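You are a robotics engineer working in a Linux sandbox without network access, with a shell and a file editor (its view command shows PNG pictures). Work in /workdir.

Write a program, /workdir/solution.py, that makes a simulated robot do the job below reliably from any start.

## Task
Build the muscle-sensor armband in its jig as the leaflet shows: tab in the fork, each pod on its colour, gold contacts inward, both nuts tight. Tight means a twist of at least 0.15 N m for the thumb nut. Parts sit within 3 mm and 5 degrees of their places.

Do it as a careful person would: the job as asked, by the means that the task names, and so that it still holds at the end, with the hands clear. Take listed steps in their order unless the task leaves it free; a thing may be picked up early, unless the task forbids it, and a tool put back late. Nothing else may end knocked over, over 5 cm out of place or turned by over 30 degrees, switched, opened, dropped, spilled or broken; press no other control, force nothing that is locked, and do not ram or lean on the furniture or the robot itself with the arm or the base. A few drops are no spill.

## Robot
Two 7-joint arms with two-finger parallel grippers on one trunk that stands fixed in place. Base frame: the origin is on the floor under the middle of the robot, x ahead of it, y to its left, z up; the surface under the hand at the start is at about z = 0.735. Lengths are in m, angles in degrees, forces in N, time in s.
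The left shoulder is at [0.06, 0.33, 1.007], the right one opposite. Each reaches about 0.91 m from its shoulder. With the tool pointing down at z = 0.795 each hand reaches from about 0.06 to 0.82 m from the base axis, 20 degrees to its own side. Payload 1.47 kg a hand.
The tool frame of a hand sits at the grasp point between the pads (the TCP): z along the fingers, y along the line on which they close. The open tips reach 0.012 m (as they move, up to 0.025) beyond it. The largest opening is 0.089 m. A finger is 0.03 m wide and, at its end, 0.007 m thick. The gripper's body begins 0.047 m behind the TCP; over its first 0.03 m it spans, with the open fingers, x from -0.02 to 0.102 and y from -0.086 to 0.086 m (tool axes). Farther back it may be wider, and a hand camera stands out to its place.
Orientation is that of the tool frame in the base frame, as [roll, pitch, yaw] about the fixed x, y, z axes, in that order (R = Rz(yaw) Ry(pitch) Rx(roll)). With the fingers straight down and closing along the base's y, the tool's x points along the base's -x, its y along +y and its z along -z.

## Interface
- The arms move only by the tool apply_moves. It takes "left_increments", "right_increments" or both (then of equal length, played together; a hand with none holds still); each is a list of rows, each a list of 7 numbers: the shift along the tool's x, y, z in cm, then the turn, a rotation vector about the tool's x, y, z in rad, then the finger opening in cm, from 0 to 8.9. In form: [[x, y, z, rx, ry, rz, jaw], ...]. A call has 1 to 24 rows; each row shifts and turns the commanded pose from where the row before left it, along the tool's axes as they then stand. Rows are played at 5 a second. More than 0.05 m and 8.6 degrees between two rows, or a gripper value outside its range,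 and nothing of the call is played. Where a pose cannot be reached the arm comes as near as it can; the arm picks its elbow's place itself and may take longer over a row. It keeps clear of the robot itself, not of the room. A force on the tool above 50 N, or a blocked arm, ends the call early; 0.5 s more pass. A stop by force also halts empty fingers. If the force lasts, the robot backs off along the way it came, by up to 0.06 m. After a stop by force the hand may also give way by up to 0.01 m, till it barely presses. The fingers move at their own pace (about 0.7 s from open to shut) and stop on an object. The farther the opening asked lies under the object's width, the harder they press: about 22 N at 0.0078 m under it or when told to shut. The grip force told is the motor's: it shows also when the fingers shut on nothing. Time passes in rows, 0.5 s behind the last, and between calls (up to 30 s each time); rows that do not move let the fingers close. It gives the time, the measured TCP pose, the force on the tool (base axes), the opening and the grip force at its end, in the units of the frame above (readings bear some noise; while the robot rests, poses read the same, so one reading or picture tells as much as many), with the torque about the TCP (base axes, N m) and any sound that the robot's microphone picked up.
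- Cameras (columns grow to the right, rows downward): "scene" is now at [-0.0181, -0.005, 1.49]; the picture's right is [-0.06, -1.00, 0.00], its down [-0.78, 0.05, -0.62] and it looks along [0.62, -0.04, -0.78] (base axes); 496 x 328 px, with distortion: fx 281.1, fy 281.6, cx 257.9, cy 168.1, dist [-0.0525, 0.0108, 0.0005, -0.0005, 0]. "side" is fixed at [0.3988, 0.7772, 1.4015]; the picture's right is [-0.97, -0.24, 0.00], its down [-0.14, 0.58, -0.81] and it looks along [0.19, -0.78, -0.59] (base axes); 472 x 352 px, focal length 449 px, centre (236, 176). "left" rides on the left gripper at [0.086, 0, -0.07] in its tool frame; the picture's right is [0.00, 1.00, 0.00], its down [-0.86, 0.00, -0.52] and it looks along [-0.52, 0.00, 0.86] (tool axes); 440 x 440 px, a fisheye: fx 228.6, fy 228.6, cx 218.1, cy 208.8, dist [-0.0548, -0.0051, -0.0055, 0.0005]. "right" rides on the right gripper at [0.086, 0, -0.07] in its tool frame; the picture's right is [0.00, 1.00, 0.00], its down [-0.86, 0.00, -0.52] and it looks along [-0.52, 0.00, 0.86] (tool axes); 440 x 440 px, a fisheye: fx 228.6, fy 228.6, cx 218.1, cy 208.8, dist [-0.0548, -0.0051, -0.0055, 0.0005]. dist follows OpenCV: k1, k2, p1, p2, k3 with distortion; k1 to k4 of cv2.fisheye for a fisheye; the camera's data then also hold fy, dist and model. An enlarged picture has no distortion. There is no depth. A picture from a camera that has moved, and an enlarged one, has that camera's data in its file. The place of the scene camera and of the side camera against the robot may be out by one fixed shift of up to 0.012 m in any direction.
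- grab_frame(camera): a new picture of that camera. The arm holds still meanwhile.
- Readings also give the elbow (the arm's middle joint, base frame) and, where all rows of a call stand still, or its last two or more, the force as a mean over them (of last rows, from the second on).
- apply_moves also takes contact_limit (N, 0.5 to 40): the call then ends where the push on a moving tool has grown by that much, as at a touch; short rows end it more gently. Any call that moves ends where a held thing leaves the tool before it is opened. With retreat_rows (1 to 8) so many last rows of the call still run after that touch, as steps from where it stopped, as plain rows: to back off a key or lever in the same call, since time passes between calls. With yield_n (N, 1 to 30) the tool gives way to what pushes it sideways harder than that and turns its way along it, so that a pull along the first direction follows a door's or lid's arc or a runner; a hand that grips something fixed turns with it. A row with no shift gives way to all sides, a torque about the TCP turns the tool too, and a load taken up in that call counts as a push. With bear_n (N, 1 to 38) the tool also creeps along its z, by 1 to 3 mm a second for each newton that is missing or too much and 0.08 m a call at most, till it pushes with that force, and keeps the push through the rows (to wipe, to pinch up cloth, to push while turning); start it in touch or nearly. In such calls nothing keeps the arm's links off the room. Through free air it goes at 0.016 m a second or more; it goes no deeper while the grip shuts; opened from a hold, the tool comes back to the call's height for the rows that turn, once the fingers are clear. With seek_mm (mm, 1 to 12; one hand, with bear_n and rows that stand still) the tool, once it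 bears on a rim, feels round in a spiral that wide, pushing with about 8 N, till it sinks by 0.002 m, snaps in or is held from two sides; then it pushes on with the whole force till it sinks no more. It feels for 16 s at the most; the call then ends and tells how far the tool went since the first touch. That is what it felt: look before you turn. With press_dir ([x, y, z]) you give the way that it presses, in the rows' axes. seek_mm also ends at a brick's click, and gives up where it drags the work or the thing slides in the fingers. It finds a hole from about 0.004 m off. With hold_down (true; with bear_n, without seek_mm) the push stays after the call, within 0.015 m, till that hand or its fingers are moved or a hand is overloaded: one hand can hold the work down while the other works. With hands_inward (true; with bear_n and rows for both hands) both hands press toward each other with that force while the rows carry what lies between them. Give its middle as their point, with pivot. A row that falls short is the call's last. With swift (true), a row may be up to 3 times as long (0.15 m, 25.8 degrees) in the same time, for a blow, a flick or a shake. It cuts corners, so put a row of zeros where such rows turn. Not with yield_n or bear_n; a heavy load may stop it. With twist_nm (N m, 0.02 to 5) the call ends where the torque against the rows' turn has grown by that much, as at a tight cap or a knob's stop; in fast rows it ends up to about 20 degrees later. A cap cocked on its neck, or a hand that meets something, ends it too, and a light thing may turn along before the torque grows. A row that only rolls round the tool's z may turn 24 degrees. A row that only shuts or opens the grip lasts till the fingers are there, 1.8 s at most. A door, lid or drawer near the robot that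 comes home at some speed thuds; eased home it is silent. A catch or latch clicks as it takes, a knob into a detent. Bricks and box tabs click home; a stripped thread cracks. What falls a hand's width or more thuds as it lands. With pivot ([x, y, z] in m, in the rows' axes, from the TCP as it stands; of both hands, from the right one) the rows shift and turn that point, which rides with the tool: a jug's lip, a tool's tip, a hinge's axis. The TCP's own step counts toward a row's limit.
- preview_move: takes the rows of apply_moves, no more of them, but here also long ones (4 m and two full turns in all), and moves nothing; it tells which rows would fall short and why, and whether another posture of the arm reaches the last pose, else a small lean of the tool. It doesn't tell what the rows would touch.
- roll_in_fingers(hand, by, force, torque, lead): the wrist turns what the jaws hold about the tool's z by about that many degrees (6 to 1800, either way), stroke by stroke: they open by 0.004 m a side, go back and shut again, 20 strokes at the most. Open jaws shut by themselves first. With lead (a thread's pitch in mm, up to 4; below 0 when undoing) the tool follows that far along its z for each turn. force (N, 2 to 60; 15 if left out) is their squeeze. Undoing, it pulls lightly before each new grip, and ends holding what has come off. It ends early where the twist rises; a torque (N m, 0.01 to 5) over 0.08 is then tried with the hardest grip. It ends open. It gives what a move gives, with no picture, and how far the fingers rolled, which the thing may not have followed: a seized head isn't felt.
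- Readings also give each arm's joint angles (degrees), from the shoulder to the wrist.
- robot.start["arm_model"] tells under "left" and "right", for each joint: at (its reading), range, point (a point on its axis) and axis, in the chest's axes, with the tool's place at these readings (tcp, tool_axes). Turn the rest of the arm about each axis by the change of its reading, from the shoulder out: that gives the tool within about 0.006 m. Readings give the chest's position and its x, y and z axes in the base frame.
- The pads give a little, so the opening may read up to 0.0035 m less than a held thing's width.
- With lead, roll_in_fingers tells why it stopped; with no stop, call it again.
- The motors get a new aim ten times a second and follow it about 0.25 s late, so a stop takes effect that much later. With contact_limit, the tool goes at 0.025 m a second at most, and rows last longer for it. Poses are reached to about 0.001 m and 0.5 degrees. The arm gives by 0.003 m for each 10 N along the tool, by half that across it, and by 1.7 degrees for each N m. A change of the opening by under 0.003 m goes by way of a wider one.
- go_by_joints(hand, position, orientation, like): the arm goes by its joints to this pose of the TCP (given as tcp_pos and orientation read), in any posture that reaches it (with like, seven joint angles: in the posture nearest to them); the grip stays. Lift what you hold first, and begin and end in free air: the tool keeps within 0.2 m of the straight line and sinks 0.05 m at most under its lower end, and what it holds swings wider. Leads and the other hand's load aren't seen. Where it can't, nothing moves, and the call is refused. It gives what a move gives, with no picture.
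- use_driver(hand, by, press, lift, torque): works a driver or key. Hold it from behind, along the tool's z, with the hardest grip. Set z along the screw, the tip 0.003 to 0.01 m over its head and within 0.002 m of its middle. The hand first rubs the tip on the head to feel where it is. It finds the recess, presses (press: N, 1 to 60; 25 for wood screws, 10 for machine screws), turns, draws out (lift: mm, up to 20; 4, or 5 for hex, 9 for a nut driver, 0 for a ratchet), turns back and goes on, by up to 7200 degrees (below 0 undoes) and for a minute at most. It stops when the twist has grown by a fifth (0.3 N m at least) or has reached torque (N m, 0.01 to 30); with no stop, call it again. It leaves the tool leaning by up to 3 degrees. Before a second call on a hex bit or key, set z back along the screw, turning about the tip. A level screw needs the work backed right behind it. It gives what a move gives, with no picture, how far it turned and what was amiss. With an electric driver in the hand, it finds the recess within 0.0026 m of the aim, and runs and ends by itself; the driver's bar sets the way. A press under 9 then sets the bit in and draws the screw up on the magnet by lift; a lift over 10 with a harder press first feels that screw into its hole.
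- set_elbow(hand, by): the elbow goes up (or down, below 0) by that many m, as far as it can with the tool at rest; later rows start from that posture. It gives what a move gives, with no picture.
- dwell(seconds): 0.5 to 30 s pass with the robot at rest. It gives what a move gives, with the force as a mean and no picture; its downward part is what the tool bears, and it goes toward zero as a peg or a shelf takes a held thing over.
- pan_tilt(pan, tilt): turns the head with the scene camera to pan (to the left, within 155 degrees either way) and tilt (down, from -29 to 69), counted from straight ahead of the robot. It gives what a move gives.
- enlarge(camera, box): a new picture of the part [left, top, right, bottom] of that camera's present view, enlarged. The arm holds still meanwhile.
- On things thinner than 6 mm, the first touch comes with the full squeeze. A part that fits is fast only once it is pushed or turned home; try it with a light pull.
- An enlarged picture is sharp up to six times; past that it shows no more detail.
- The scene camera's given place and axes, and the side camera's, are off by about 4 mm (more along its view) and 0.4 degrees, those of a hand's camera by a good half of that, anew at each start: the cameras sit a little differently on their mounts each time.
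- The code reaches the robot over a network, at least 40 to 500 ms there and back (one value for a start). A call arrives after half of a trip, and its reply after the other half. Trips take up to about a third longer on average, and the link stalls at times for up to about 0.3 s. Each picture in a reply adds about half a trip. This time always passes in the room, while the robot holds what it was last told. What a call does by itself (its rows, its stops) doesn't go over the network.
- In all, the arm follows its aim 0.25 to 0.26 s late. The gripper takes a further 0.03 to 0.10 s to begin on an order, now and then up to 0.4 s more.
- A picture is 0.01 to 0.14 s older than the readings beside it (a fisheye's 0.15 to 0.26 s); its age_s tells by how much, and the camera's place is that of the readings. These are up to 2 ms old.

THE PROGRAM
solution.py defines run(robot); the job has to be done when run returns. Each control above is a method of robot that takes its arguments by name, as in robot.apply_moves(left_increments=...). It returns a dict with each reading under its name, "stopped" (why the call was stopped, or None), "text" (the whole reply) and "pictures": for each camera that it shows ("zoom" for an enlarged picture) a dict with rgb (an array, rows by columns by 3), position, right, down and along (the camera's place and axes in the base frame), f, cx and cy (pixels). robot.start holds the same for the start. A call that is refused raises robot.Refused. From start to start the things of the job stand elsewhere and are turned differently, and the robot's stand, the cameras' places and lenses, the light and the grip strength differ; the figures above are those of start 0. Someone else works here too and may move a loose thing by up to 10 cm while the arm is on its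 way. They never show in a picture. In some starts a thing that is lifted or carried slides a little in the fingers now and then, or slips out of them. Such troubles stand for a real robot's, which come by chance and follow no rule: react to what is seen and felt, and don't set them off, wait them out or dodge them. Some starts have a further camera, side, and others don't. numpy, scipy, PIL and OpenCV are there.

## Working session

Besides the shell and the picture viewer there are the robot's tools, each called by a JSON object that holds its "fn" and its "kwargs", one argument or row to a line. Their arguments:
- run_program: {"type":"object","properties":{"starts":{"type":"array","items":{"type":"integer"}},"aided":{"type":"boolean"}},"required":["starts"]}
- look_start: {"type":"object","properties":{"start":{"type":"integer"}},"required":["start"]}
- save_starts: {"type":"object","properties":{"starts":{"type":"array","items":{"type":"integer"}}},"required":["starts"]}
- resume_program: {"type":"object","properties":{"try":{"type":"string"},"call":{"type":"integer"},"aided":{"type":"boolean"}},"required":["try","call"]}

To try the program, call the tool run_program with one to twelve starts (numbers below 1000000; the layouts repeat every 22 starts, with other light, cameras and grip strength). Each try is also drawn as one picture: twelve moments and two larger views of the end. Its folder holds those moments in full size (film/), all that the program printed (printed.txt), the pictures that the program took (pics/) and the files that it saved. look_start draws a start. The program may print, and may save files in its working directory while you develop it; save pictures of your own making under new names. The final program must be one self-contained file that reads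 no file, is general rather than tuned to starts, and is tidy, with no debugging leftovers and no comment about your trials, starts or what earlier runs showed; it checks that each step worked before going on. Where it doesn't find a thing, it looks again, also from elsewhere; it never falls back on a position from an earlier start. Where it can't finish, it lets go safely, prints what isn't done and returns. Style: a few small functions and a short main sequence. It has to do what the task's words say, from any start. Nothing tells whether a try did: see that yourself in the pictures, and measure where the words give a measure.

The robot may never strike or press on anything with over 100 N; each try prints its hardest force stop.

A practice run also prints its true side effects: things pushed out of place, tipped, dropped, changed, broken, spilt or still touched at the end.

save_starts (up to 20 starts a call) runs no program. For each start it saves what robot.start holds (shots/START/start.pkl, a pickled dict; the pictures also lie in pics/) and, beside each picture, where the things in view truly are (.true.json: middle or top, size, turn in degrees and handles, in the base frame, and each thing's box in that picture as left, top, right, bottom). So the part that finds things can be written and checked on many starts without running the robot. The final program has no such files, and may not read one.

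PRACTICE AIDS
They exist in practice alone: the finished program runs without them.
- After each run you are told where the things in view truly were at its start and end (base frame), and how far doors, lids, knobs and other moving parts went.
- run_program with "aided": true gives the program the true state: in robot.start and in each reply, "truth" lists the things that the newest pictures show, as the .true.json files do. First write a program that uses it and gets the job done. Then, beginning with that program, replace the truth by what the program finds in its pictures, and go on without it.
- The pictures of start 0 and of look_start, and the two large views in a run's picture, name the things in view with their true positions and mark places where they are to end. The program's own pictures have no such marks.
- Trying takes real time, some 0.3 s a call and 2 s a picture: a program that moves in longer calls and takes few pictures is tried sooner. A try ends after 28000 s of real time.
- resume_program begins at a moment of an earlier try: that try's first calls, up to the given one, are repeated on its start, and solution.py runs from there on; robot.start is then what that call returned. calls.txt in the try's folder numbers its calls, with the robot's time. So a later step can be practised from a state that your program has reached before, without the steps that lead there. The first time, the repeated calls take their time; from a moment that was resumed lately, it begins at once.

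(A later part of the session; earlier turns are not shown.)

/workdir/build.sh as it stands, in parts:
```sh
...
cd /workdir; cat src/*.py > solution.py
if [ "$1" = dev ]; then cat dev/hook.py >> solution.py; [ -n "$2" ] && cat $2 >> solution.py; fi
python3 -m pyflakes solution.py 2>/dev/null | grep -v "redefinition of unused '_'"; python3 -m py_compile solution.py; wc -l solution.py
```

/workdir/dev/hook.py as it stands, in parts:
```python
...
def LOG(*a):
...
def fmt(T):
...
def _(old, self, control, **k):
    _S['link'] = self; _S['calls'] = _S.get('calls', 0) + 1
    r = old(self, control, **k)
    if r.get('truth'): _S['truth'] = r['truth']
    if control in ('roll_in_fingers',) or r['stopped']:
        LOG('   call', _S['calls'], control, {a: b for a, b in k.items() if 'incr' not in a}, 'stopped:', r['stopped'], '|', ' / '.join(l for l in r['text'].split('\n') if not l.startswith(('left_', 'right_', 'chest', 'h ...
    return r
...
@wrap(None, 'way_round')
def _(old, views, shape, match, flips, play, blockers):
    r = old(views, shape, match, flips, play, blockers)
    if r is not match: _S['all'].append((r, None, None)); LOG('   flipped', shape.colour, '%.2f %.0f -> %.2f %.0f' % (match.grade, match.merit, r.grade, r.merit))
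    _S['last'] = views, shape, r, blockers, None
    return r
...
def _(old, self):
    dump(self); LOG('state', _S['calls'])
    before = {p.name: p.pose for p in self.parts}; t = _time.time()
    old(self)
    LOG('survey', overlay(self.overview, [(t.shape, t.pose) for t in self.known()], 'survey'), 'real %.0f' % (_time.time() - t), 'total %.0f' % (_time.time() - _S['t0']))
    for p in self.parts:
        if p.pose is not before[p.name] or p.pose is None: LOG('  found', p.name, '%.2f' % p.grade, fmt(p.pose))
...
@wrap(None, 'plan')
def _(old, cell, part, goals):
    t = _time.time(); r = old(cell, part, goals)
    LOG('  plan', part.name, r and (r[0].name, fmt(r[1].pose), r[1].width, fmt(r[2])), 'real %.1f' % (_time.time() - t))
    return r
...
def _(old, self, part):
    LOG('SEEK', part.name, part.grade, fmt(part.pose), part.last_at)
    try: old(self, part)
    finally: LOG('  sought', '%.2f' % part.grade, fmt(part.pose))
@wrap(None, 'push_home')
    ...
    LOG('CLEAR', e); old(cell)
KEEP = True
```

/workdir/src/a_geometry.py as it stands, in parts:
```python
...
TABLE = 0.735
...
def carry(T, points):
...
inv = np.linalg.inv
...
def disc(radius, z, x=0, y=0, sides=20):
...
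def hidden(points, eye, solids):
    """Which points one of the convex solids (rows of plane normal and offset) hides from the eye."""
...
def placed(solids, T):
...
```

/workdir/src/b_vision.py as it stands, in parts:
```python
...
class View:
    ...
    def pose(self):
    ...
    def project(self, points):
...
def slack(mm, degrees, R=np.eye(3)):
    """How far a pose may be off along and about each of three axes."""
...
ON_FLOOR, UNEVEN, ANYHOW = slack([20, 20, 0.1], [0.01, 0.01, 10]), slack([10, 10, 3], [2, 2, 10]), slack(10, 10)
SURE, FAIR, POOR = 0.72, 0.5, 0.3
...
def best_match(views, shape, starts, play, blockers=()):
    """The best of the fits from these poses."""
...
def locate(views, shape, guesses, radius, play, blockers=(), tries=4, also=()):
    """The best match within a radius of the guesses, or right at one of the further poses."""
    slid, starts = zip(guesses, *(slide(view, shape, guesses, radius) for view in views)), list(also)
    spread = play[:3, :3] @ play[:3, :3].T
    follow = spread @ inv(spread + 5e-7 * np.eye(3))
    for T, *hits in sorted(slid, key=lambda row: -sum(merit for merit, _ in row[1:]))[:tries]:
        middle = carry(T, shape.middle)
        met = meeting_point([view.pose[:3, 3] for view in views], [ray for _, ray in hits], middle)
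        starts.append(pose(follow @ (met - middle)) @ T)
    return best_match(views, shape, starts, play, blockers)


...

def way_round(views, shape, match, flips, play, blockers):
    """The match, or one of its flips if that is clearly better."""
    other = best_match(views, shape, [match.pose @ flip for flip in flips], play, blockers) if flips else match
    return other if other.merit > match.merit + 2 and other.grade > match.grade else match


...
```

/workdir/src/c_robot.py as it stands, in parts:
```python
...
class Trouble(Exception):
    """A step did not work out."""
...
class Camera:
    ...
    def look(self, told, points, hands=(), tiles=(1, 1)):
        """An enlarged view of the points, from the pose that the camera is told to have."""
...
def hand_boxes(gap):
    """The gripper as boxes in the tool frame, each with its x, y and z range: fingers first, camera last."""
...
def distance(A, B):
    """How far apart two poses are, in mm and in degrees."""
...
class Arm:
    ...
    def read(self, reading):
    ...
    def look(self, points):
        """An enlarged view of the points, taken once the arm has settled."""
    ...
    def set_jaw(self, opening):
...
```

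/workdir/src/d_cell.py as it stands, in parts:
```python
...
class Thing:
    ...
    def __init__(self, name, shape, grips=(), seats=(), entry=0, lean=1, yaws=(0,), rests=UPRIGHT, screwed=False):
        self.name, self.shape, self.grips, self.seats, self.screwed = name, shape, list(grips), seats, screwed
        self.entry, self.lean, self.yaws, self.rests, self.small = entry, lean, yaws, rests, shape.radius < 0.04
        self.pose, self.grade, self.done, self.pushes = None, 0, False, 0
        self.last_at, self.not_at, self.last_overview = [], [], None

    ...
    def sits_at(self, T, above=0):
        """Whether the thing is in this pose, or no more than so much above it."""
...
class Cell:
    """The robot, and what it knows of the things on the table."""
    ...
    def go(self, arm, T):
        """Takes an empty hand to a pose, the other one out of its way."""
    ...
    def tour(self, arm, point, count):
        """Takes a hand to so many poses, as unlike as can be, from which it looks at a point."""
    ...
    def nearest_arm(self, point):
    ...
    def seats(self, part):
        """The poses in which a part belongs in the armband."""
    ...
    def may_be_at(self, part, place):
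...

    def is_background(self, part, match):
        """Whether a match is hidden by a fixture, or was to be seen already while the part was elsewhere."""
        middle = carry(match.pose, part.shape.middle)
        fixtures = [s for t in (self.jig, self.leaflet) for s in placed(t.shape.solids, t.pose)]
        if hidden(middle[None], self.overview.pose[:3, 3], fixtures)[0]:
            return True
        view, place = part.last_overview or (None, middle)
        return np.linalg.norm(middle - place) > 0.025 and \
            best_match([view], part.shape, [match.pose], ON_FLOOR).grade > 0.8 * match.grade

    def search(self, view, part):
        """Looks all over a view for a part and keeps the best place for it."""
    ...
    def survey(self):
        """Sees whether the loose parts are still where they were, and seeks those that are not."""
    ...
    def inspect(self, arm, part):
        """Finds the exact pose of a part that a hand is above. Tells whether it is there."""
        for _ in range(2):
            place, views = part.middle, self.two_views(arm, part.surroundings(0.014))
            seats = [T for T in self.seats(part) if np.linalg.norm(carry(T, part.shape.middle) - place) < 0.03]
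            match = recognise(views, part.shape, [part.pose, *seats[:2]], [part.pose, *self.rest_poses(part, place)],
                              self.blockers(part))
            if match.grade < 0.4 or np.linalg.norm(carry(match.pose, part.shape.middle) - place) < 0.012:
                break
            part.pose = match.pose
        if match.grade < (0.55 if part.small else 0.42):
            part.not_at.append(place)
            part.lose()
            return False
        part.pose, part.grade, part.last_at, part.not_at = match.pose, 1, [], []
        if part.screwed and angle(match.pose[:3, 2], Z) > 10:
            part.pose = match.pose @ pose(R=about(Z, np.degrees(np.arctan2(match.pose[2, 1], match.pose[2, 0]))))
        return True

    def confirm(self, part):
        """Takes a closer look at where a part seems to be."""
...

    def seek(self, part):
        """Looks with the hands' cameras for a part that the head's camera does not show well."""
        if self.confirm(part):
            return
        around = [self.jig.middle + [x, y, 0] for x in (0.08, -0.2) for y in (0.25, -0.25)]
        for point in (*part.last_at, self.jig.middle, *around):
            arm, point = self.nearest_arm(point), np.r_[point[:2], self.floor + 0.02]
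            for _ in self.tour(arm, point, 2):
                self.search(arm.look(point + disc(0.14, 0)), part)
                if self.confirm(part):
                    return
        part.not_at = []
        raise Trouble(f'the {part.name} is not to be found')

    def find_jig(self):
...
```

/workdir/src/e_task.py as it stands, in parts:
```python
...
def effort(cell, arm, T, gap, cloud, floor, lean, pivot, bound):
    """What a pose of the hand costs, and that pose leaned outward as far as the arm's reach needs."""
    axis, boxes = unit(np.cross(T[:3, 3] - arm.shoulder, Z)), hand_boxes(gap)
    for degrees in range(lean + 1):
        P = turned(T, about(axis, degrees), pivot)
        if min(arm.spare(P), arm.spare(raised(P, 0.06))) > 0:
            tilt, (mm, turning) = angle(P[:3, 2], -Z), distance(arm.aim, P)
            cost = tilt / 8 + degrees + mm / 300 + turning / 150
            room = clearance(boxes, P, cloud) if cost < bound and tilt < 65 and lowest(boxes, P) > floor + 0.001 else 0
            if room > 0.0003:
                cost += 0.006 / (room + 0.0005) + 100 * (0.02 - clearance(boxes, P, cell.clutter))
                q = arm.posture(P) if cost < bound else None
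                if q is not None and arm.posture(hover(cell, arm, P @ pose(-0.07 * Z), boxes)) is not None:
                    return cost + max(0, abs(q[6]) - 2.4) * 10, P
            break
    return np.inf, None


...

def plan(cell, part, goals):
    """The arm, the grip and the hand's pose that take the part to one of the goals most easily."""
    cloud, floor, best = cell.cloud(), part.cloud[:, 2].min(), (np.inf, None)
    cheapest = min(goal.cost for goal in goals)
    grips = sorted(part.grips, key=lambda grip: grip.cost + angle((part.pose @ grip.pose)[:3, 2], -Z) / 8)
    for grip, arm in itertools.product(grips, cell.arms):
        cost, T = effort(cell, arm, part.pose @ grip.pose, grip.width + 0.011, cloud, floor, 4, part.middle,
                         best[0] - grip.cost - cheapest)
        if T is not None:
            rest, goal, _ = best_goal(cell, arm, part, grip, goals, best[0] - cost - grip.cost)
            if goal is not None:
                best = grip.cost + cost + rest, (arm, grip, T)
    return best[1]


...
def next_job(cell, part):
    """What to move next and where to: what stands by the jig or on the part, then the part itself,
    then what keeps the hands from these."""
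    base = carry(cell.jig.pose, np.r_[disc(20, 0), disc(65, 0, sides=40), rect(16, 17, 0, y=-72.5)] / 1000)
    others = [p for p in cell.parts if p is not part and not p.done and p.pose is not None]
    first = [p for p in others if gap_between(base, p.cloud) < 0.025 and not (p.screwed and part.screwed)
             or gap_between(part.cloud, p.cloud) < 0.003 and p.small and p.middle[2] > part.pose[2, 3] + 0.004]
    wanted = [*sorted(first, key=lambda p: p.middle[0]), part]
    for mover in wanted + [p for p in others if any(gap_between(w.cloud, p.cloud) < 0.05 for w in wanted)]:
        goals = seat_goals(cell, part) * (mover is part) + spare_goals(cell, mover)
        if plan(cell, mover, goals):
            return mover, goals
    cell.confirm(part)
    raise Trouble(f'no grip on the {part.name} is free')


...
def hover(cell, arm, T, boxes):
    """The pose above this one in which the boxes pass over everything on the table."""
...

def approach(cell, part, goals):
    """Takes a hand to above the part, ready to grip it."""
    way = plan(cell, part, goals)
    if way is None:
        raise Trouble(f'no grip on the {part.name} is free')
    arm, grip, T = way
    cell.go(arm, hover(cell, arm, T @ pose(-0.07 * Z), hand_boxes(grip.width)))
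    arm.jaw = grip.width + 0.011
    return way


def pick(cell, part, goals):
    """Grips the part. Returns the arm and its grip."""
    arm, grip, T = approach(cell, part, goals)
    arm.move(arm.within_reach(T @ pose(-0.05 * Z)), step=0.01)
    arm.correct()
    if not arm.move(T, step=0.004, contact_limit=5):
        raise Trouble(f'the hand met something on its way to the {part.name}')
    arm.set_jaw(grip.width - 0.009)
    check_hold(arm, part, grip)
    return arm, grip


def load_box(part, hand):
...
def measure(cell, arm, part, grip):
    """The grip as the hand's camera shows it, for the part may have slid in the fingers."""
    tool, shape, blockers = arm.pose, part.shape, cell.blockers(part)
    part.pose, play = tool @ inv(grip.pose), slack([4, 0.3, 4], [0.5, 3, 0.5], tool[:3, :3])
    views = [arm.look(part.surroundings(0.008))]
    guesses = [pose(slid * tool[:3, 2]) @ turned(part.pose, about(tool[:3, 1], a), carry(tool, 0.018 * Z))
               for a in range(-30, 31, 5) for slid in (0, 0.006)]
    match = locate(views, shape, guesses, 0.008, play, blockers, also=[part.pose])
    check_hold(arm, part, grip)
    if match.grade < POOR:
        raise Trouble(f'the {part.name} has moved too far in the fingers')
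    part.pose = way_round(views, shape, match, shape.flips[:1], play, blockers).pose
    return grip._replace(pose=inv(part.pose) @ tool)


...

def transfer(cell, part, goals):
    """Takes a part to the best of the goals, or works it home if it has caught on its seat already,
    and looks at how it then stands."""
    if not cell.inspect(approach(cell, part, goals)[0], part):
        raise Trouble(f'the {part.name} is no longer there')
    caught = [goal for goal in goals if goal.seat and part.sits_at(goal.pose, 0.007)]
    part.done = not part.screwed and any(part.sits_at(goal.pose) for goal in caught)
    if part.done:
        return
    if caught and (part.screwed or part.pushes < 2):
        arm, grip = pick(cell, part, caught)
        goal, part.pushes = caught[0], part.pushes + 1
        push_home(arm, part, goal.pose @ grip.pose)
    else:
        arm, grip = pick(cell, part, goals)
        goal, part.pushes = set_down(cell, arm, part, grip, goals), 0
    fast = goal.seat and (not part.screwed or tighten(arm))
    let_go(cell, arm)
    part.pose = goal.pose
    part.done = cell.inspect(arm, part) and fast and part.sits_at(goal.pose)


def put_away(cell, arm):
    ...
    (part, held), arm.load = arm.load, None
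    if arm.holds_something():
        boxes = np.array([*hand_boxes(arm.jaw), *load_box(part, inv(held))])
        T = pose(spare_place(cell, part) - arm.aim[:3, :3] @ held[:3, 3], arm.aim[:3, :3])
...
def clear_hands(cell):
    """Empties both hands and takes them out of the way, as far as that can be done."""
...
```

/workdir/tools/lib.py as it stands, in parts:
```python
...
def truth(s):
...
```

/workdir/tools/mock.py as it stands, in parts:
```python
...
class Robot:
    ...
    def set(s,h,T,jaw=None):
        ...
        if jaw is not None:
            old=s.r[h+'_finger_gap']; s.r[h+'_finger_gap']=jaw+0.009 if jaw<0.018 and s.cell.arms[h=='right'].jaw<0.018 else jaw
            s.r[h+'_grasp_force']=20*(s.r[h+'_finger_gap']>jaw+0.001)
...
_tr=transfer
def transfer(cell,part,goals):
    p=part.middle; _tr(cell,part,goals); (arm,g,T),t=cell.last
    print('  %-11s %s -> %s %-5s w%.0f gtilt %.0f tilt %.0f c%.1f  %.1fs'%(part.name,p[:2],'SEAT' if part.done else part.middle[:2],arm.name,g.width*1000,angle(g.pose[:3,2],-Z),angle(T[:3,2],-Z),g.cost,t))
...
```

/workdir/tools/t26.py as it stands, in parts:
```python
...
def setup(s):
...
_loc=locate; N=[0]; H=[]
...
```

```bash
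cd /workdir && cp -r src src_v3 && python3 - <<'EOF'
import re
def sub(f, a, b):
    s=open(f).read(); assert s.count(a)==1,(f,a,s.count(a)); open(f,'w').write(s.replace(a,b))
B,C,D,E=('src/b_vision.py','src/c_robot.py','src/d_cell.py','src/e_task.py')
sub(B,'''def way_round(views, shape, match, flips, play, blockers):
    """The match, or one of its flips if that is clearly better."""
    other = best_match(views, shape, [match.pose @ flip for flip in flips], play, blockers) if flips else match
    return other if other.merit > match.merit + 2 and other.grade > match.grade else match
''','''def way_round(views, shape, match, flips, play, blockers, lead=2):
    """The match fitted once more, or one of its flips if that has a clear lead in merit."""
    match = max(match, best_match(views, shape, [match.pose], play, blockers), key=lambda m: m.merit)
    other = best_match(views, shape, [match.pose @ flip for flip in flips], play, blockers) if flips else match
    return other if other.merit > match.merit + lead and other.grade > match.grade else match
''')
sub(B,"starts.append(pose(follow @ (met - middle)) @ T)","starts.append(pose(follow @ np.clip(met - middle, -3 * radius, 3 * radius)) @ T)")
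sub(E,"cost += 0.006 / (room + 0.0005)","cost += 0.012 / (room + 0.0005)")
sub(E,'''def plan(cell, part, goals):
    """The arm, the grip and the hand's pose that take the part to one of the goals most easily."""''','''def plan(cell, part, goals):
    """The way (arm, grip and the hand's pose) that takes the part to one of the goals most easily."""''')
sub(E,'''    """What to move next and where to: what stands by the jig or on the part, then the part itself,
    then what keeps the hands from these."""''','''    """What to move next, where to and how: what stands by the jig or on the part, then the part
    itself, then what keeps the hands from these."""''')
sub(E,'''        if plan(cell, mover, goals):
            return mover, goals
''','''        way = plan(cell, mover, goals)
        if way:
            return mover, goals, way
''')
sub(E,'''def approach(cell, part, goals):
    """Takes a hand to above the part, ready to grip it."""
    way = plan(cell, part, goals)
    if way is None:
        raise Trouble(f'no grip on the {part.name} is free')
    arm, grip, T = way
    cell.go(arm, hover(cell, arm, T @ pose(-0.07 * Z), hand_boxes(grip.width)))
    arm.jaw = grip.width + 0.011
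    return way


def pick(cell, part, goals):
    """Grips the part. Returns the arm and its grip."""
    arm, grip, T = approach(cell, part, goals)
''','''def approach(cell, arm, grip, T):
    """Takes a hand to above a pose, ready to grip there."""
    cell.go(arm, hover(cell, arm, T @ pose(-0.07 * Z), hand_boxes(grip.width)))
    arm.jaw = grip.width + 0.011


def pick(cell, part, goals):
    """Grips the part. Returns the arm and its grip."""
    way = plan(cell, part, goals)
    if way is None:
        raise Trouble(f'no grip on the {part.name} is free')
    arm, grip, T = way
    approach(cell, *way)
''')
sub(E,"    arm.set_jaw(grip.width - 0.009)\n","    arm.set_jaw(0)\n")
sub(E,"slack([4, 0.3, 4], [0.5, 3, 0.5], tool[:3, :3])","slack([4, 1.5, 4], [0.5, 3, 0.5], tool[:3, :3])")
sub(E,'''    part.pose = way_round(views, shape, match, shape.flips[:1], play, blockers).pose
    return grip._replace(pose=inv(part.pose) @ tool)
''','''    held = inv(tool) @ way_round(views, shape, match, shape.flips[:1], play, blockers, 6).pose
    centred = pose(-(held @ grip.pose)[1, 3] * Y) @ held
    part.pose = tool @ centred
    return grip._replace(pose=inv(centred))
''')
sub(E,'''def transfer(cell, part, goals):''','''def transfer(cell, part, goals, way):''')
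sub(E,'''    if not cell.inspect(approach(cell, part, goals)[0], part):
''','''    approach(cell, *way)
    if not cell.inspect(way[0], part):
''')
sub(E,"and fast and part.sits_at(goal.pose)\n","and fast and any(map(part.sits_at, cell.seats(part)))\n")
sub(E,"boxes = np.array([*hand_boxes(arm.jaw), *load_box(part, inv(held))])","boxes = np.array([*hand_boxes(arm.read('finger_gap')), *load_box(part, inv(held))])")
EOF
grep -n "jaw" src/*.py
```

```text
src/c_robot.py:78:        self.camera, self.aim, self.jaw, self.load = Camera(link, name), self.pose, 0.089, None
src/c_robot.py:143:            rows += [np.r_[turn(-spin * k / n) @ shift * 100 / n, spin / n, self.jaw * 100].tolist() for k in range(n)]
src/c_robot.py:157:    def set_jaw(self, opening):
src/c_robot.py:158:        self.jaw = float(np.clip(opening, 0, 0.089))
src/c_robot.py:162:        return self.read('finger_gap') > self.jaw + 0.003 and self.read('grasp_force') > 5
src/c_robot.py:195:        start, boxes = self.aim, np.array([*hand_boxes(max(self.jaw, self.read('finger_gap'))), *load])
src/d_cell.py:150:            arm.move(next((T for T in ways if clearance(hand_boxes(arm.jaw), T, self.cloud()) > 0.005), here), step=0.02)
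src/e_task.py:106:    arm.jaw = grip.width + 0.011
src/e_task.py:120:    arm.set_jaw(0)
src/e_task.py:223:    arm.jaw, arm.aim = arm.read('finger_gap'), arm.pose
src/e_task.py:230:        arm.set_jaw(arm.read('finger_gap') + 0.005)
src/e_task.py:232:    arm.move(back, hover(cell, arm, back @ pose(-0.03 * Z), hand_boxes(arm.jaw)), step=0.015)
```

```bash
cd /workdir && cat > tools/t28.py <<'EOF'
# all head-view candidates for the white and black pods and nuts
exec(open('tools/t26.py').read().split("if __name__")[0])
Cell.search=_search
LOGS=[]
def locate(*a,**k):
    r=_loc(*a,**k); LOGS.append((a[1],r)); return r
for s in map(int,sys.argv[1:]):
    cell=setup(s); LOGS.clear(); t0=time.time(); cell.survey(); T=truth(s)
    tr={c+' pod':[t] for c,t in zip(names,[t for t in T if t['name']=='sensor pod'])}
    for n in('first nut','second nut'): tr[n]=[t for t in T if t['name']=='thumb nut']
    print('start',s,'%.0fs'%(time.time()-t0),'jig',cell.jig.middle)
    for p in cell.parts:
        if p.name in ('white pod','black pod','first nut','second nut'):
            c=[(r.grade,carry(r.pose,p.shape.middle),i) for i,(sh,r) in enumerate([x for x in LOGS if x[0] is p.shape])]
            print(' ',p.name,len(c),'true at',[np.round(t['centre'][:2],2).tolist() for t in tr[p.name]],' '.join('%s%.2f#%d(%.2f %.2f)'%('*' if min(np.linalg.norm(m-t['centre']) for t in tr[p.name])<0.016 else '',g,i,*m[:2]) for g,m,i in sorted(c,key=lambda x:-x[0])[:6]),flush=True)
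EOF
export OMP_NUM_THREADS=1; (python3 tools/t28.py 0 1 2 3 4 5 > v/a.txt &  python3 tools/t28.py 6 7 8 9 10 > v/b.txt; wait); cat v/a.txt v/b.txt
```

```text
start 0 32s jig [0.654 0.001 0.744]
  black pod 2 true at [[0.53, -0.03]] *0.85#1(0.53 -0.03) 0.30#0(0.97 -0.40)
  white pod 3 true at [[0.68, 0.35]] *0.83#2(0.68 0.35) 0.50#0(0.83 0.53) 0.48#1(0.82 0.59)
  first nut 1 true at [[0.67, -0.15], [0.52, -0.35]] *0.85#0(0.67 -0.15)
  second nut 2 true at [[0.67, -0.15], [0.52, -0.35]] *0.87#1(0.52 -0.35) 0.54#0(0.82 0.54)
start 1 115s jig [0.704 0.1   0.744]
  black pod 35 true at [[0.54, -0.1]] *0.62#4(0.54 -0.10) 0.58#2(0.54 0.65) 0.58#19(0.54 0.65) 0.57#0(0.54 0.65) 0.52#8(0.54 0.65) 0.48#20(0.56 -0.56)
  white pod 12 true at [[0.57, 0.14]] *0.76#11(0.57 0.14) 0.63#4(0.79 -0.04) 0.55#10(0.78 0.41) 0.48#0(0.88 0.64) 0.48#5(0.88 0.64) 0.45#2(0.87 0.67)
  first nut 1 true at [[0.52, 0.06], [0.57, 0.05]] *0.90#0(0.52 0.06)
  second nut 2 true at [[0.52, 0.06], [0.57, 0.05]] *0.86#1(0.57 0.05) 0.53#0(0.88 0.65)
start 2 89s jig [0.654 0.201 0.744]
  black pod 4 true at [[0.7, 0.16]] *0.89#3(0.70 0.16) 0.60#1(0.54 0.65) 0.32#2(0.42 -0.45) 0.31#0(0.97 -0.20)
  white pod 30 true at [[0.76, 0.55]] 0.73#17(0.74 -0.07) 0.71#19(0.74 -0.07) *0.67#5(0.76 0.55) 0.66#21(0.74 -0.02) 0.55#26(0.74 0.05) 0.50#9(0.88 0.53)
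  first nut 1 true at [[0.47, -0.08], [0.66, -0.18]] *0.88#0(0.66 -0.19)
  second nut 1 true at [[0.47, -0.08], [0.66, -0.18]] *0.89#0(0.47 -0.08)
start 3 92s jig [0.654 0.1   0.744]
  black pod 3 true at [[0.47, 0.04]] *0.76#2(0.47 0.04) 0.60#1(0.54 0.65) 0.29#0(0.97 -0.30)
  white pod 29 true at [[0.58, 0.03]] 0.72#23(0.74 -0.08) *0.71#27(0.58 0.03) 0.71#28(0.74 -0.08) 0.70#21(0.74 -0.17) 0.69#14(0.74 -0.17) 0.66#20(0.74 -0.12)
  first nut 2 true at [[0.6, -0.06], [0.77, -0.25]] *0.91#1(0.60 -0.06) 0.51#0(0.82 0.65)
  second nut 2 true at [[0.6, -0.06], [0.77, -0.25]] *0.88#1(0.77 -0.25) 0.51#0(0.82 0.65)
start 4 103s jig [0.654 0.1   0.744]
  black pod 27 true at [[0.61, -0.35]] *0.69#8(0.61 -0.35) *0.69#12(0.61 -0.35) 0.61#20(0.53 0.64) 0.60#3(0.53 0.64) 0.58#1(0.54 0.64) 0.56#6(0.99 -0.46)
  white pod 33 true at [[0.69, 0.1]] *0.71#26(0.69 0.10) *0.71#18(0.69 0.10) 0.67#24(0.74 -0.17) 0.66#22(0.74 -0.13) 0.61#25(0.74 -0.04) 0.59#9(0.82 -0.09)
  first nut 2 true at [[0.81, -0.26], [0.47, -0.12]] *0.85#1(0.81 -0.26) 0.57#0(0.82 0.65)
  second nut 2 true at [[0.81, -0.26], [0.47, -0.12]] *0.88#1(0.47 -0.12) 0.57#0(0.82 0.65)
start 5 82s jig [0.654 0.1   0.744]
  black pod 25 true at [[0.71, 0.05]] 0.66#1(0.53 0.65) 0.66#11(0.53 0.65) 0.65#3(0.53 0.65) *0.64#4(0.71 0.05) 0.52#9(0.99 -0.47) 0.52#7(0.59 0.21)
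  white pod 18 true at [[0.74, 0.2]] *0.74#17(0.74 0.20) 0.60#5(0.74 -0.04) 0.56#8(0.73 0.41) 0.50#4(0.82 0.67) 0.48#0(0.83 0.64) 0.48#7(0.58 0.17)
  first nut 1 true at [[0.5, 0.09], [0.67, -0.15]] *0.88#0(0.67 -0.15)
  second nut 2 true at [[0.5, 0.09], [0.67, -0.15]] *0.88#1(0.51 0.09) 0.59#0(0.82 0.65)
start 6 73s jig [0.654 0.1   0.744]
  black pod 3 true at [[0.76, -0.28]] *0.87#2(0.75 -0.28) 0.62#1(0.54 0.64) 0.31#0(0.97 -0.30)
  white pod 31 true at [[0.73, 0.15]] 0.73#25(0.74 -0.08) 0.72#20(0.74 -0.17) *0.71#9(0.74 0.15) 0.69#30(0.74 -0.07) 0.69#23(0.74 -0.13) *0.69#19(0.73 0.15)
  first nut 1 true at [[0.57, -0.24], [0.43, -0.23]] *0.92#0(0.57 -0.24)
  second nut 1 true at [[0.57, -0.24], [0.43, -0.23]] *0.93#0(0.43 -0.23)
start 7 105s jig [ 0.654 -0.     0.744]
  black pod 16 true at [[0.59, -0.02]] *0.72#15(0.59 -0.03) *0.72#8(0.59 -0.03) 0.58#13(0.53 0.64) 0.45#7(0.99 -0.54) 0.45#14(0.53 0.65) 0.38#3(0.57 0.26)
  white pod 32 true at [[0.65, -0.01]] 0.69#27(0.74 -0.17) 0.66#26(0.74 -0.23) 0.65#7(0.74 0.14) 0.65#13(0.74 -0.27) 0.64#25(0.74 -0.27) 0.64#8(0.74 -0.14)
  first nut 1 true at [[0.62, -0.3], [0.66, -0.15]] *0.88#0(0.66 -0.15)
  second nut 2 true at [[0.62, -0.3], [0.66, -0.15]] *0.90#1(0.61 -0.30) 0.55#0(0.82 0.54)
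start 8 94s jig [0.654 0.1   0.744]
  black pod 3 true at [[0.69, 0.08]] *0.85#2(0.69 0.08) 0.59#1(0.54 0.65) 0.28#0(0.96 -0.30)
  white pod 31 true at [[0.59, 0.07]] 0.71#22(0.74 -0.17) 0.69#24(0.74 -0.08) 0.68#10(0.74 -0.13) 0.67#15(0.74 -0.17) 0.67#20(0.74 -0.12) *0.65#13(0.60 0.07)
  first nut 1 true at [[0.82, -0.28], [0.73, -0.29]] *0.85#0(0.82 -0.27)
  second nut 1 true at [[0.82, -0.28], [0.73, -0.29]] *0.83#0(0.73 -0.29)
start 9 44s jig [0.654 0.    0.744]
  black pod 6 true at [[0.41, -0.2]] *0.78#5(0.41 -0.20) 0.32#4(0.45 0.65) 0.31#2(0.83 0.68) 0.31#1(0.45 0.69) 0.29#0(0.96 -0.40) 0.28#3(0.81 0.66)
  white pod 3 true at [[0.65, 0.38]] *0.85#2(0.65 0.38) 0.51#0(0.82 0.53) 0.46#1(0.82 0.59)
  first nut 2 true at [[0.5, -0.03], [0.51, -0.25]] *0.91#1(0.51 -0.25) 0.49#0(0.82 0.52)
  second nut 3 true at [[0.5, -0.03], [0.51, -0.25]] *0.90#2(0.50 -0.03) 0.58#1(0.82 0.58) 0.49#0(0.82 0.52)
start 10 46s jig [0.654 0.1   0.744]
  black pod 9 true at [[0.71, 0.18]] *0.74#8(0.71 0.18) 0.60#3(0.53 0.65) 0.58#1(0.53 0.65) 0.45#5(0.50 0.32) 0.42#2(0.60 0.70) 0.41#4(0.99 -0.42)
  white pod 10 true at [[0.83, 0.42]] *0.76#9(0.83 0.42) 0.53#8(0.74 -0.04) 0.52#5(0.73 0.41) 0.52#4(0.82 0.70) 0.51#2(0.82 0.70) 0.47#0(0.82 0.64)
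  first nut 2 true at [[0.66, -0.05], [0.78, -0.15]] *0.86#1(0.66 -0.05) 0.54#0(0.82 0.65)
  second nut 2 true at [[0.66, -0.05], [0.78, -0.15]] *0.86#1(0.78 -0.15) 0.54#0(0.82 0.65)
```

```bash
cd /workdir && cat > tools/t29.py <<'EOF'
exec(open('tools/mock.py').read().split("Cell.survey=")[0]); exec('def setup'+open('tools/mock.py').read().split("def setup")[1].split("    T=truth(s)")[0]+"    return cell")
ims=[]
for s in map(int,sys.argv[1:]):
    cell=setup(s); v=cell.overview; im=np.clip(v.rgb,0,255).astype('u1').copy()
    c=cell.clutter[cell.clutter[:,2]<TABLE+0.03]-0.02*Z
    for u in v.project(c).astype(int): cv2.circle(im,tuple(map(int,u)),2,(255,0,255),-1)
    for p in ([0.53,0.65,TABLE+0.027],[0.82,0.53,TABLE+0.027],[0.82,0.65,TABLE+0.01],[0.99,-0.47,TABLE+0.02]): cv2.circle(im,tuple(map(int,v.project(np.array(p)))),14,(255,0,0),2)
    ims.append(im)
im=np.vstack([cv2.resize(i,(1400,int(i.shape[0]*1400/i.shape[1]))) for i in ims]); cv2.imwrite('v/a.jpg',im[...,::-1])
EOF
OMP_NUM_THREADS=1 python3 tools/t29.py 5 7
```

```text
wall -0.546 clutter 1665
wall -0.55 clutter 2225
```

View /workdir/v/a.jpg

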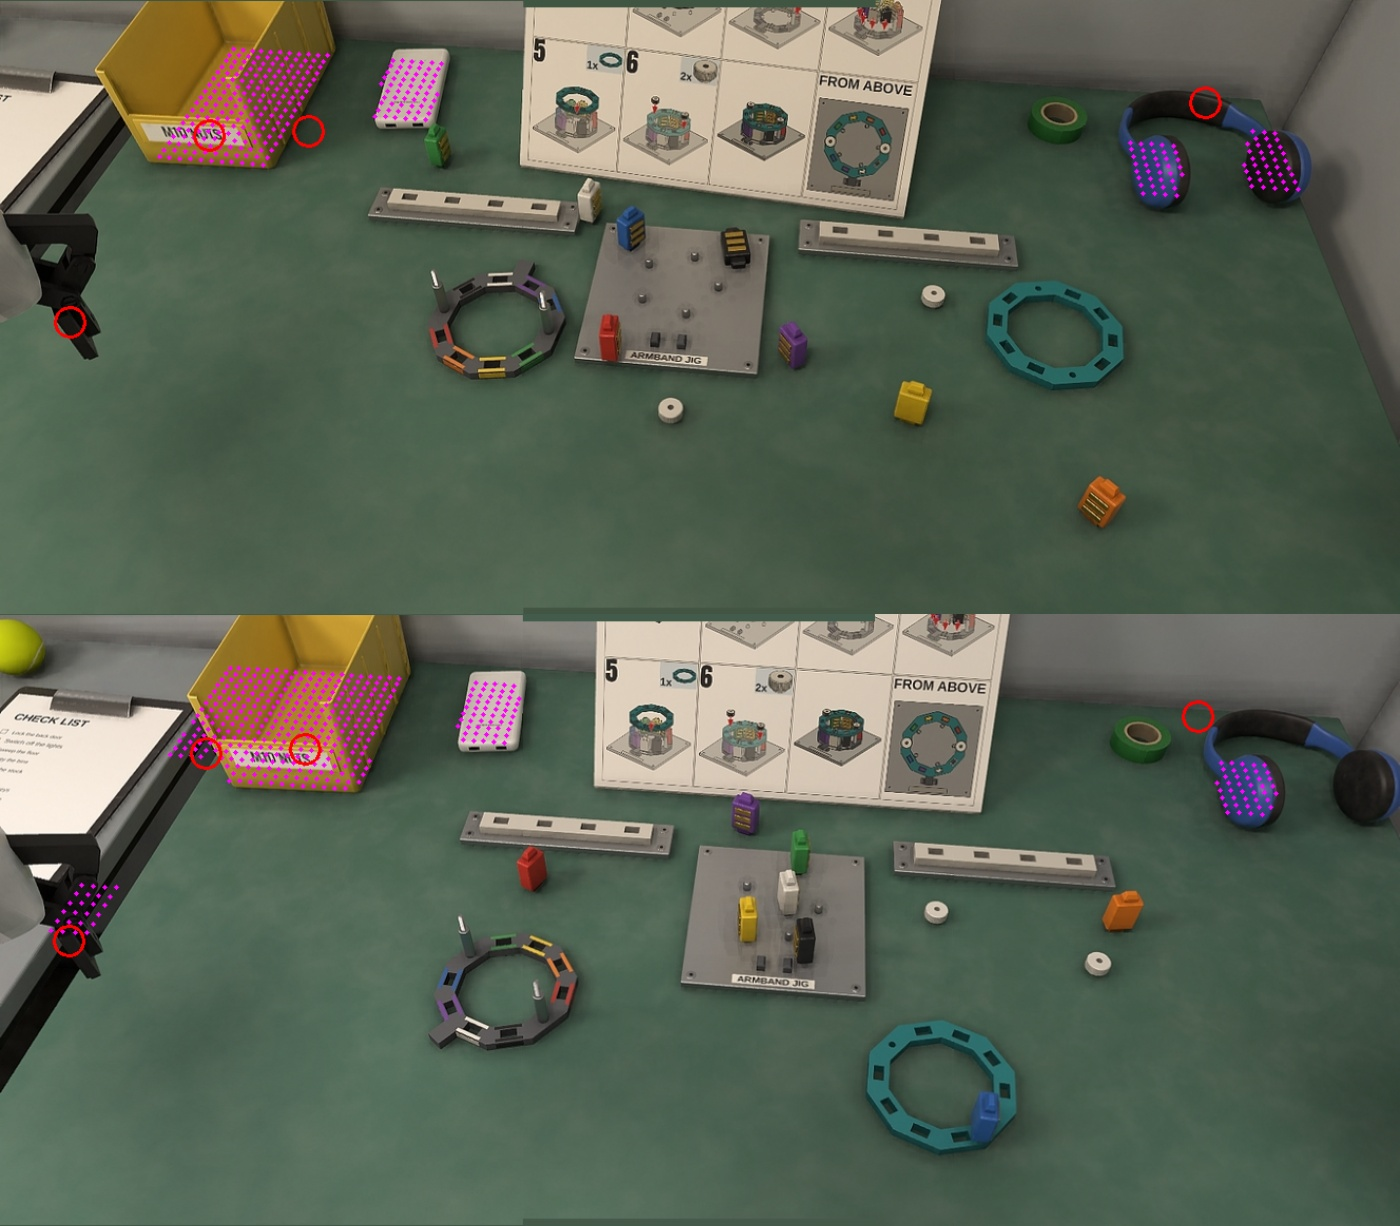

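```bash
cd /workdir && python3 - <<'EOF'
def sub(f, a, b):
    s=open(f).read(); assert s.count(a)==1,(f,a,s.count(a)); open(f,'w').write(s.replace(a,b))
B,C,D,E=('src/b_vision.py','src/c_robot.py','src/d_cell.py','src/e_task.py')
sub(D,"self.pose, self.grade, self.done, self.pushes = None, 0, False, 0","self.pose, self.grade, self.done, self.pushes, self.misses = None, 0, False, 0, 0")
sub(D,'''    def is_background(self, part, match):
        """Whether a match is hidden by a fixture, or was to be seen already while the part was elsewhere."""
        middle = carry(match.pose, part.shape.middle)
        fixtures = [s for t in (self.jig, self.leaflet) for s in placed(t.shape.solids, t.pose)]
        if hidden(middle[None], self.overview.pose[:3, 3], fixtures)[0]:
            return True
        view, place = part.last_overview or (None, middle)
        return np.linalg.norm(middle - place) > 0.025 and \\
            best_match([view], part.shape, [match.pose], ON_FLOOR).grade > 0.8 * match.grade
''','''    def trust(self, part, match):
        """A match's grade, less if it lies on clutter. It is nil if the match lies within a fixture, or
        was to be seen already while the part was elsewhere."""
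        middle, eye = carry(match.pose, part.shape.middle), self.overview.pose[:3, 3]
        fixtures = [s for t in (self.jig, self.leaflet) for s in placed(t.shape.solids, t.pose)]
        view, place = part.last_overview or (None, middle)
        if not self.may_be_at(part, middle) or hidden(middle[None], eye, fixtures)[0] or \\
                np.linalg.norm(middle - place) > 0.025 and \\
                best_match([view], part.shape, [match.pose], ON_FLOOR).grade > 0.8 * match.grade:
            return 0
        behind = eye + (middle - eye) * (TABLE - eye[2]) / (middle - eye)[2]
        return match.grade - 0.25 * any(np.linalg.norm((self.clutter - behind)[:, :2], axis=1) < 0.012)
''')
sub(D,'''                if match.grade > max(part.grade, POOR) and self.may_be_at(part, carry(match.pose, part.shape.middle)) \\
                        and not self.is_background(part, match):
                    part.pose, part.grade = match.pose, match.grade
''','''                grade = self.trust(part, match) if match.grade > part.grade else 0
                if grade > max(part.grade, POOR):
                    part.pose, part.grade = match.pose, grade
''')
sub(D,'''        if match.grade < (0.55 if part.small else 0.42):
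''','''        if match.grade < (0.55 if part.small else 0.42) or self.in_fixture(carry(match.pose, part.shape.middle)):
''')
sub(D,'''        middle, eye = carry(match.pose, part.shape.middle), self.overview.pose[:3, 3]
        fixtures = [s for t in (self.jig, self.leaflet) for s in placed(t.shape.solids, t.pose)]
        view, place = part.last_overview or (None, middle)
        if not self.may_be_at(part, middle) or hidden(middle[None], eye, fixtures)[0] or \\
                np.linalg.norm(middle - place) > 0.025 and \\
                best_match([view], part.shape, [match.pose], ON_FLOOR).grade > 0.8 * match.grade:
            return 0
''','''        middle, eye = carry(match.pose, part.shape.middle), self.overview.pose[:3, 3]
        view, place = part.last_overview or (None, middle)
        if self.in_fixture(middle) or not self.may_be_at(part, middle) or np.linalg.norm(middle - place) > 0.025 \\
                and best_match([view], part.shape, [match.pose], ON_FLOOR).grade > 0.8 * match.grade:
            return 0
''')
sub(D,'''    def trust(self, part, match):
''','''    def in_fixture(self, point):
        solids = [s for t in (self.jig, self.leaflet) for s in placed(t.shape.solids, t.pose)]
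        return point[2] < self.floor or hidden(point[None] + 0.003 * Z, self.head_pose[:3, 3], solids)[0]

    def trust(self, part, match):
''')
sub(D,'''    def seek(self, part):
        """Looks with the hands' cameras for a part that the head's camera does not show well."""
        if self.confirm(part):
            return
        around = [self.jig.middle + [x, y, 0] for x in (0.08, -0.2) for y in (0.25, -0.25)]
        for point in (*part.last_at, self.jig.middle, *around):
            arm, point = self.nearest_arm(point), np.r_[point[:2], self.floor + 0.02]
            for _ in self.tour(arm, point, 2):
                self.search(arm.look(point + disc(0.14, 0)), part)
                if self.confirm(part):
                    return
        part.not_at = []
        raise Trouble(f'the {part.name} is not to be found')
''','''    def views_all_over(self, first):
        """Views by the hands' cameras of these places and of the jig, then of the table round it. The
        head's view comes after each lot."""
        around = [self.jig.middle + [x, y, 0] for x in (0.08, -0.2) for y in (0.25, -0.25)]
        for points in ([*first, self.jig.middle], around):
            for point in points:
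                arm, point = self.nearest_arm(point), np.r_[point[:2], self.floor + 0.02]
                for _ in self.tour(arm, point, 2):
                    yield arm.look(point + disc(0.14, 0))
            yield self.overview

    def seek(self, part):
        """Makes sure of a part that the head's camera does not show well. Tells whether it was found."""
        views = self.views_all_over(part.last_at)
        while not self.confirm(part):
            view = next(views, None)
            if view is None:
                part.not_at = []
                return False
            self.search(view, part)
        return True

    def find_parts(self, wanted):
        """Makes sure of the loose parts. One that was sought in vain is sought again when it is wanted."""
        self.survey()
        for part in self.parts:
            if part.done:
                part.last_overview = None
            elif part.grade < SURE and (part is wanted or not part.misses):
                part.misses += not self.seek(part)
''')
sub(E,'''            cell.survey()
            if part.grade < FAIR:
                cell.seek(part)
            transfer(cell, *next_job(cell, part))
        except Trouble as trouble:
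            print(f'Trying again: {trouble}.')
            clear_hands(cell)
        if part.done:
            return
''','''            cell.find_parts(part)
            if part.pose is not None:
                transfer(cell, *next_job(cell, part))
        except Trouble as trouble:
            print(f'Trying again: {trouble}.')
            clear_hands(cell)
        if part.done:
            return
        if part.misses > 2:
            raise Trouble(f'the {part.name} is not to be found')
''')
H='dev/hook.py'
sub(H,'''def _(old, views, shape, match, flips, play, blockers):
    r = old(views, shape, match, flips, play, blockers)
    if r is not match: _S''','''def _(old, views, shape, match, flips, play, blockers, *a):
    r = old(views, shape, match, flips, play, blockers, *a)
    if distance(r.pose, match.pose)[1] > 90: _S''')
sub(H,'''def _(old, cell, part, goals):
    LOG('TRANSFER', part.name, 'seat' if goals[0].seat else 'aside', fmt(part.pose))
    try: old(cell, part, goals)''','''def _(old, cell, part, goals, way):
    LOG('TRANSFER', part.name, 'seat' if goals[0].seat else 'aside', fmt(part.pose))
    try: old(cell, part, goals, way)''')
sub(H,'''    try: old(self, part)
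    finally: LOG('  sought\'''','''    try: return old(self, part)
    finally: LOG('  sought\'''')
sub(H,'''    r = old(self, control, **k)
''','''    if _time.time() - _S['t0'] > REAL_LIMIT: raise RuntimeError('dev time limit')
    r = old(self, control, **k)
''')
sub(H,"'total %.0f' % (_time.time() - _S['t0']))","'total %.0f cpu %.0f rss %.0f' % (_time.time() - _S['t0'], _time.process_time(), __import__('resource').getrusage(0).ru_maxrss / 1000))")
sub(H,"KEEP = True","KEEP = True; REAL_LIMIT = 9000")
M='tools/mock.py'
sub(M,'''            old=s.r[h+'_finger_gap']; s.r[h+'_finger_gap']=jaw+0.009 if jaw<0.018 and s.cell.arms[h=='right'].jaw<0.018 else jaw''','''            s.r[h+'_finger_gap']=s.cell.last[0][1].width if jaw==0 else jaw''')
sub(M,'''def transfer(cell,part,goals):
    p=part.middle; _tr(cell,part,goals);''','''def transfer(cell,part,goals,way):
    p=part.middle; _tr(cell,part,goals,way);''')
EOF
./build.sh dev; sed -n 95,235p src/d_cell.py
```

```text
1553 solution.py
        return [t for t in (self.jig, self.leaflet, *self.parts) if t.pose is not None and t is not but]

    def cloud(self, but=None):
        return np.concatenate([self.wall, *(t.cloud for t in self.known(but))])

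    def blockers(self, but=None):
        return [s for t in self.known(but) for s in placed(t.shape.solids, t.pose)]

    def park(self, arm):
        if max(distance(arm.pose, arm.home)) > 15:
            arm.travel(arm.home, self.cloud())

    def go(self, arm, T):
        """Takes an empty hand to a pose, the other one out of its way."""
        self.park(self.arms[arm is self.arms[0]])
        arm.travel(T, self.cloud())

    def look_over_table(self):
        for arm in self.arms:
            self.park(arm)
        corners = np.array([[0.33, 0.6, TABLE], [0.33, -0.5, TABLE], [1, 0.1, TABLE + 0.05]])
        self.overview = self.head.look(self.head_pose, corners, [s for arm in self.arms for s in arm.solids()], (3, 2))
        return self.overview

    def poses_to_look_from(self, arm, point, range_):
        """Poses of a hand, all round a point, from which its camera looks at that point."""
        cloud, out = np.r_[self.cloud(), self.clutter], unit(np.cross(point - arm.shoulder, Z))
        for lean, yaw in itertools.product((0, 15, 30, 45), range(0, 360, 30)):
            R = about(out, lean) @ about(Z, yaw) @ DOWN
            T = pose(point - R @ carry(arm.eye, range_ * Z), R)
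            if arm.spare(T) > 0.01 and lowest(hand_boxes(0.089), T) > self.floor + 0.095 \
                    and clearance(hand_boxes(0.089), T, cloud) > 0.019 and arm.posture(T) is not None:
                yield T

    def tour(self, arm, point, count):
        """Takes a hand to so many poses, as unlike as can be, from which it looks at a point."""
        poses, used = list(self.poses_to_look_from(arm, point, 0.26)), []
        for _ in range(min(count, len(poses))):
            used.append(max(poses, key=lambda T: min((distance(T, U)[1] for U in used), default=0)
                            - angle(T[:3, 2], -Z) / 3))
            self.go(arm, used[-1])
            yield

    def nearest_arm(self, point):
        return min(self.arms, key=lambda arm: np.linalg.norm(arm.shoulder - point))

    def two_views(self, arm, points):
        """Views of the points from a little to the left and to the right of where a hand is, and so
        far back that the fingers do not hide them."""
        here, views = arm.aim, []
        back = np.clip(0.024 - (carry(inv(here), points) @ [1, 0, 0.75]).min(), 0, 0.03)
        for side in (-0.04, 0.04):
            T = here @ pose([-back, side, 0])
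            T = arm.within_reach(raised(T, max(0, (here - T)[2, 3])))
            ways = (T, arm.within_reach(here @ pose(side * Y)))
            arm.move(next((T for T in ways if clearance(hand_boxes(arm.jaw), T, self.cloud()) > 0.005), here), step=0.02)
            views.append(arm.look(points))
        return views

    def seats(self, part):
        """The poses in which a part belongs in the armband."""
        base = self.ring.pose if self.ring.done else raised(self.jig.pose, PLATE)
        taken = [p for p in self.parts if p.done and p is not part and p.screwed]
        return [base @ seat for seat in part.seats if not any(p.sits_at(base @ seat) for p in taken)]

    def rest_poses(self, part, place):
        """How a part may rest at a place: on the table, on the jig's plate or on what is built there."""
        x, y, _ = carry(inv(self.jig.pose), place)
        heights = [PLATE * (max(abs(x), abs(y + 0.01)) < 0.087)]
        if self.ring.done and np.hypot(x, y) < 0.06 + part.shape.radius and part.shape.colour in ('teal', 'white'):
            heights.append(0.062)
        return [T for h in heights for T in resting(part.shape, place, self.floor + h, part.rests, part.yaws)]

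    def may_be_at(self, part, place):
        taken = [t.middle for t in self.known(part) if t.grade > SURE and t.small and part.small]
        return np.linalg.norm((place - self.nearest_arm(place).shoulder)[:2]) < 0.92 and \
            all(np.linalg.norm(place - p) > 0.014 for p in taken + part.not_at)

    def in_fixture(self, point):
        solids = [s for t in (self.jig, self.leaflet) for s in placed(t.shape.solids, t.pose)]
        return point[2] < self.floor or hidden(point[None] + 0.003 * Z, self.head_pose[:3, 3], solids)[0]

    def trust(self, part, match):
        """A match's grade, less if it lies on clutter. It is nil if the match lies within a fixture, or
        was to be seen already while the part was elsewhere."""
        middle, eye = carry(match.pose, part.shape.middle), self.overview.pose[:3, 3]
        view, place = part.last_overview or (None, middle)
        if self.in_fixture(middle) or not self.may_be_at(part, middle) or np.linalg.norm(middle - place) > 0.025 \
                and best_match([view], part.shape, [match.pose], ON_FLOOR).grade > 0.8 * match.grade:
            return 0
        behind = eye + (middle - eye) * (TABLE - eye[2]) / (middle - eye)[2]
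        return match.grade - 0.25 * any(np.linalg.norm((self.clutter - behind)[:, :2], axis=1) < 0.012)

    def search(self, view, part):
        """Looks all over a view for a part and keeps the best place for it."""
        eye, blockers = view.pose[:3, 3], self.blockers(part)
        places = (p for p in likely_places(view, part.shape)
                  if self.may_be_at(part, p) and not hidden(p[None] + PLATE * Z, eye, [*blockers, *view.hands])[0])
        for place in itertools.chain(part.last_at, places):
            guesses = self.rest_poses(part, place)
            if view.holds(view.project(carry(guesses[0], part.shape.middle))):
                match = locate([view], part.shape, guesses, 0.03, ON_FLOOR, blockers, 3)
                grade = self.trust(part, match) if match.grade > part.grade else 0
                if grade > max(part.grade, POOR):
                    part.pose, part.grade = match.pose, grade
            if part.grade > SURE:
                break

    def survey(self):
        """Sees whether the loose parts are still where they were, and seeks those that are not."""
        view = self.look_over_table()
        loose = sorted((p for p in self.parts if not p.done), key=lambda p: (p.small, p.shape.colour == 'white'))
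        for part in (p for p in loose if p.pose is not None):
            match = locate([view], part.shape, [part.pose], 0.003, ON_FLOOR, self.blockers(part), also=[part.pose])
            if match.grade > FAIR and part.grade > SURE:
                part.last_overview = view, part.middle
            elif match.grade < 0.35 and view.outline(part.shape, part.pose, self.blockers(part))[2] > 0.5:
                part.lose()
        for part in (p for p in loose if p.pose is None):
            self.search(view, part)
            if part.grade > SURE:
                part.last_overview = view, part.middle

    def inspect(self, arm, part):
        """Finds the exact pose of a part that a hand is above. Tells whether it is there."""
        for _ in range(2):
            place, views = part.middle, self.two_views(arm, part.surroundings(0.014))
            seats = [T for T in self.seats(part) if np.linalg.norm(carry(T, part.shape.middle) - place) < 0.03]
            match = recognise(views, part.shape, [part.pose, *seats[:2]], [part.pose, *self.rest_poses(part, place)],
                              self.blockers(part))
            if match.grade < 0.4 or np.linalg.norm(carry(match.pose, part.shape.middle) - place) < 0.012:
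                break
            part.pose = match.pose
        if match.grade < (0.55 if part.small else 0.42) or self.in_fixture(carry(match.pose, part.shape.middle)):
            part.not_at.append(place)
            part.lose()
            return False
        part.pose, part.grade, part.last_at, part.not_at = match.pose, 1, [], []
        if part.screwed and angle(match.pose[:3, 2], Z) > 10:
            part.pose = match.pose @ pose(R=about(Z, np.degrees(np.arctan2(match.pose[2, 1], match.pose[2, 0]))))
        return True
```

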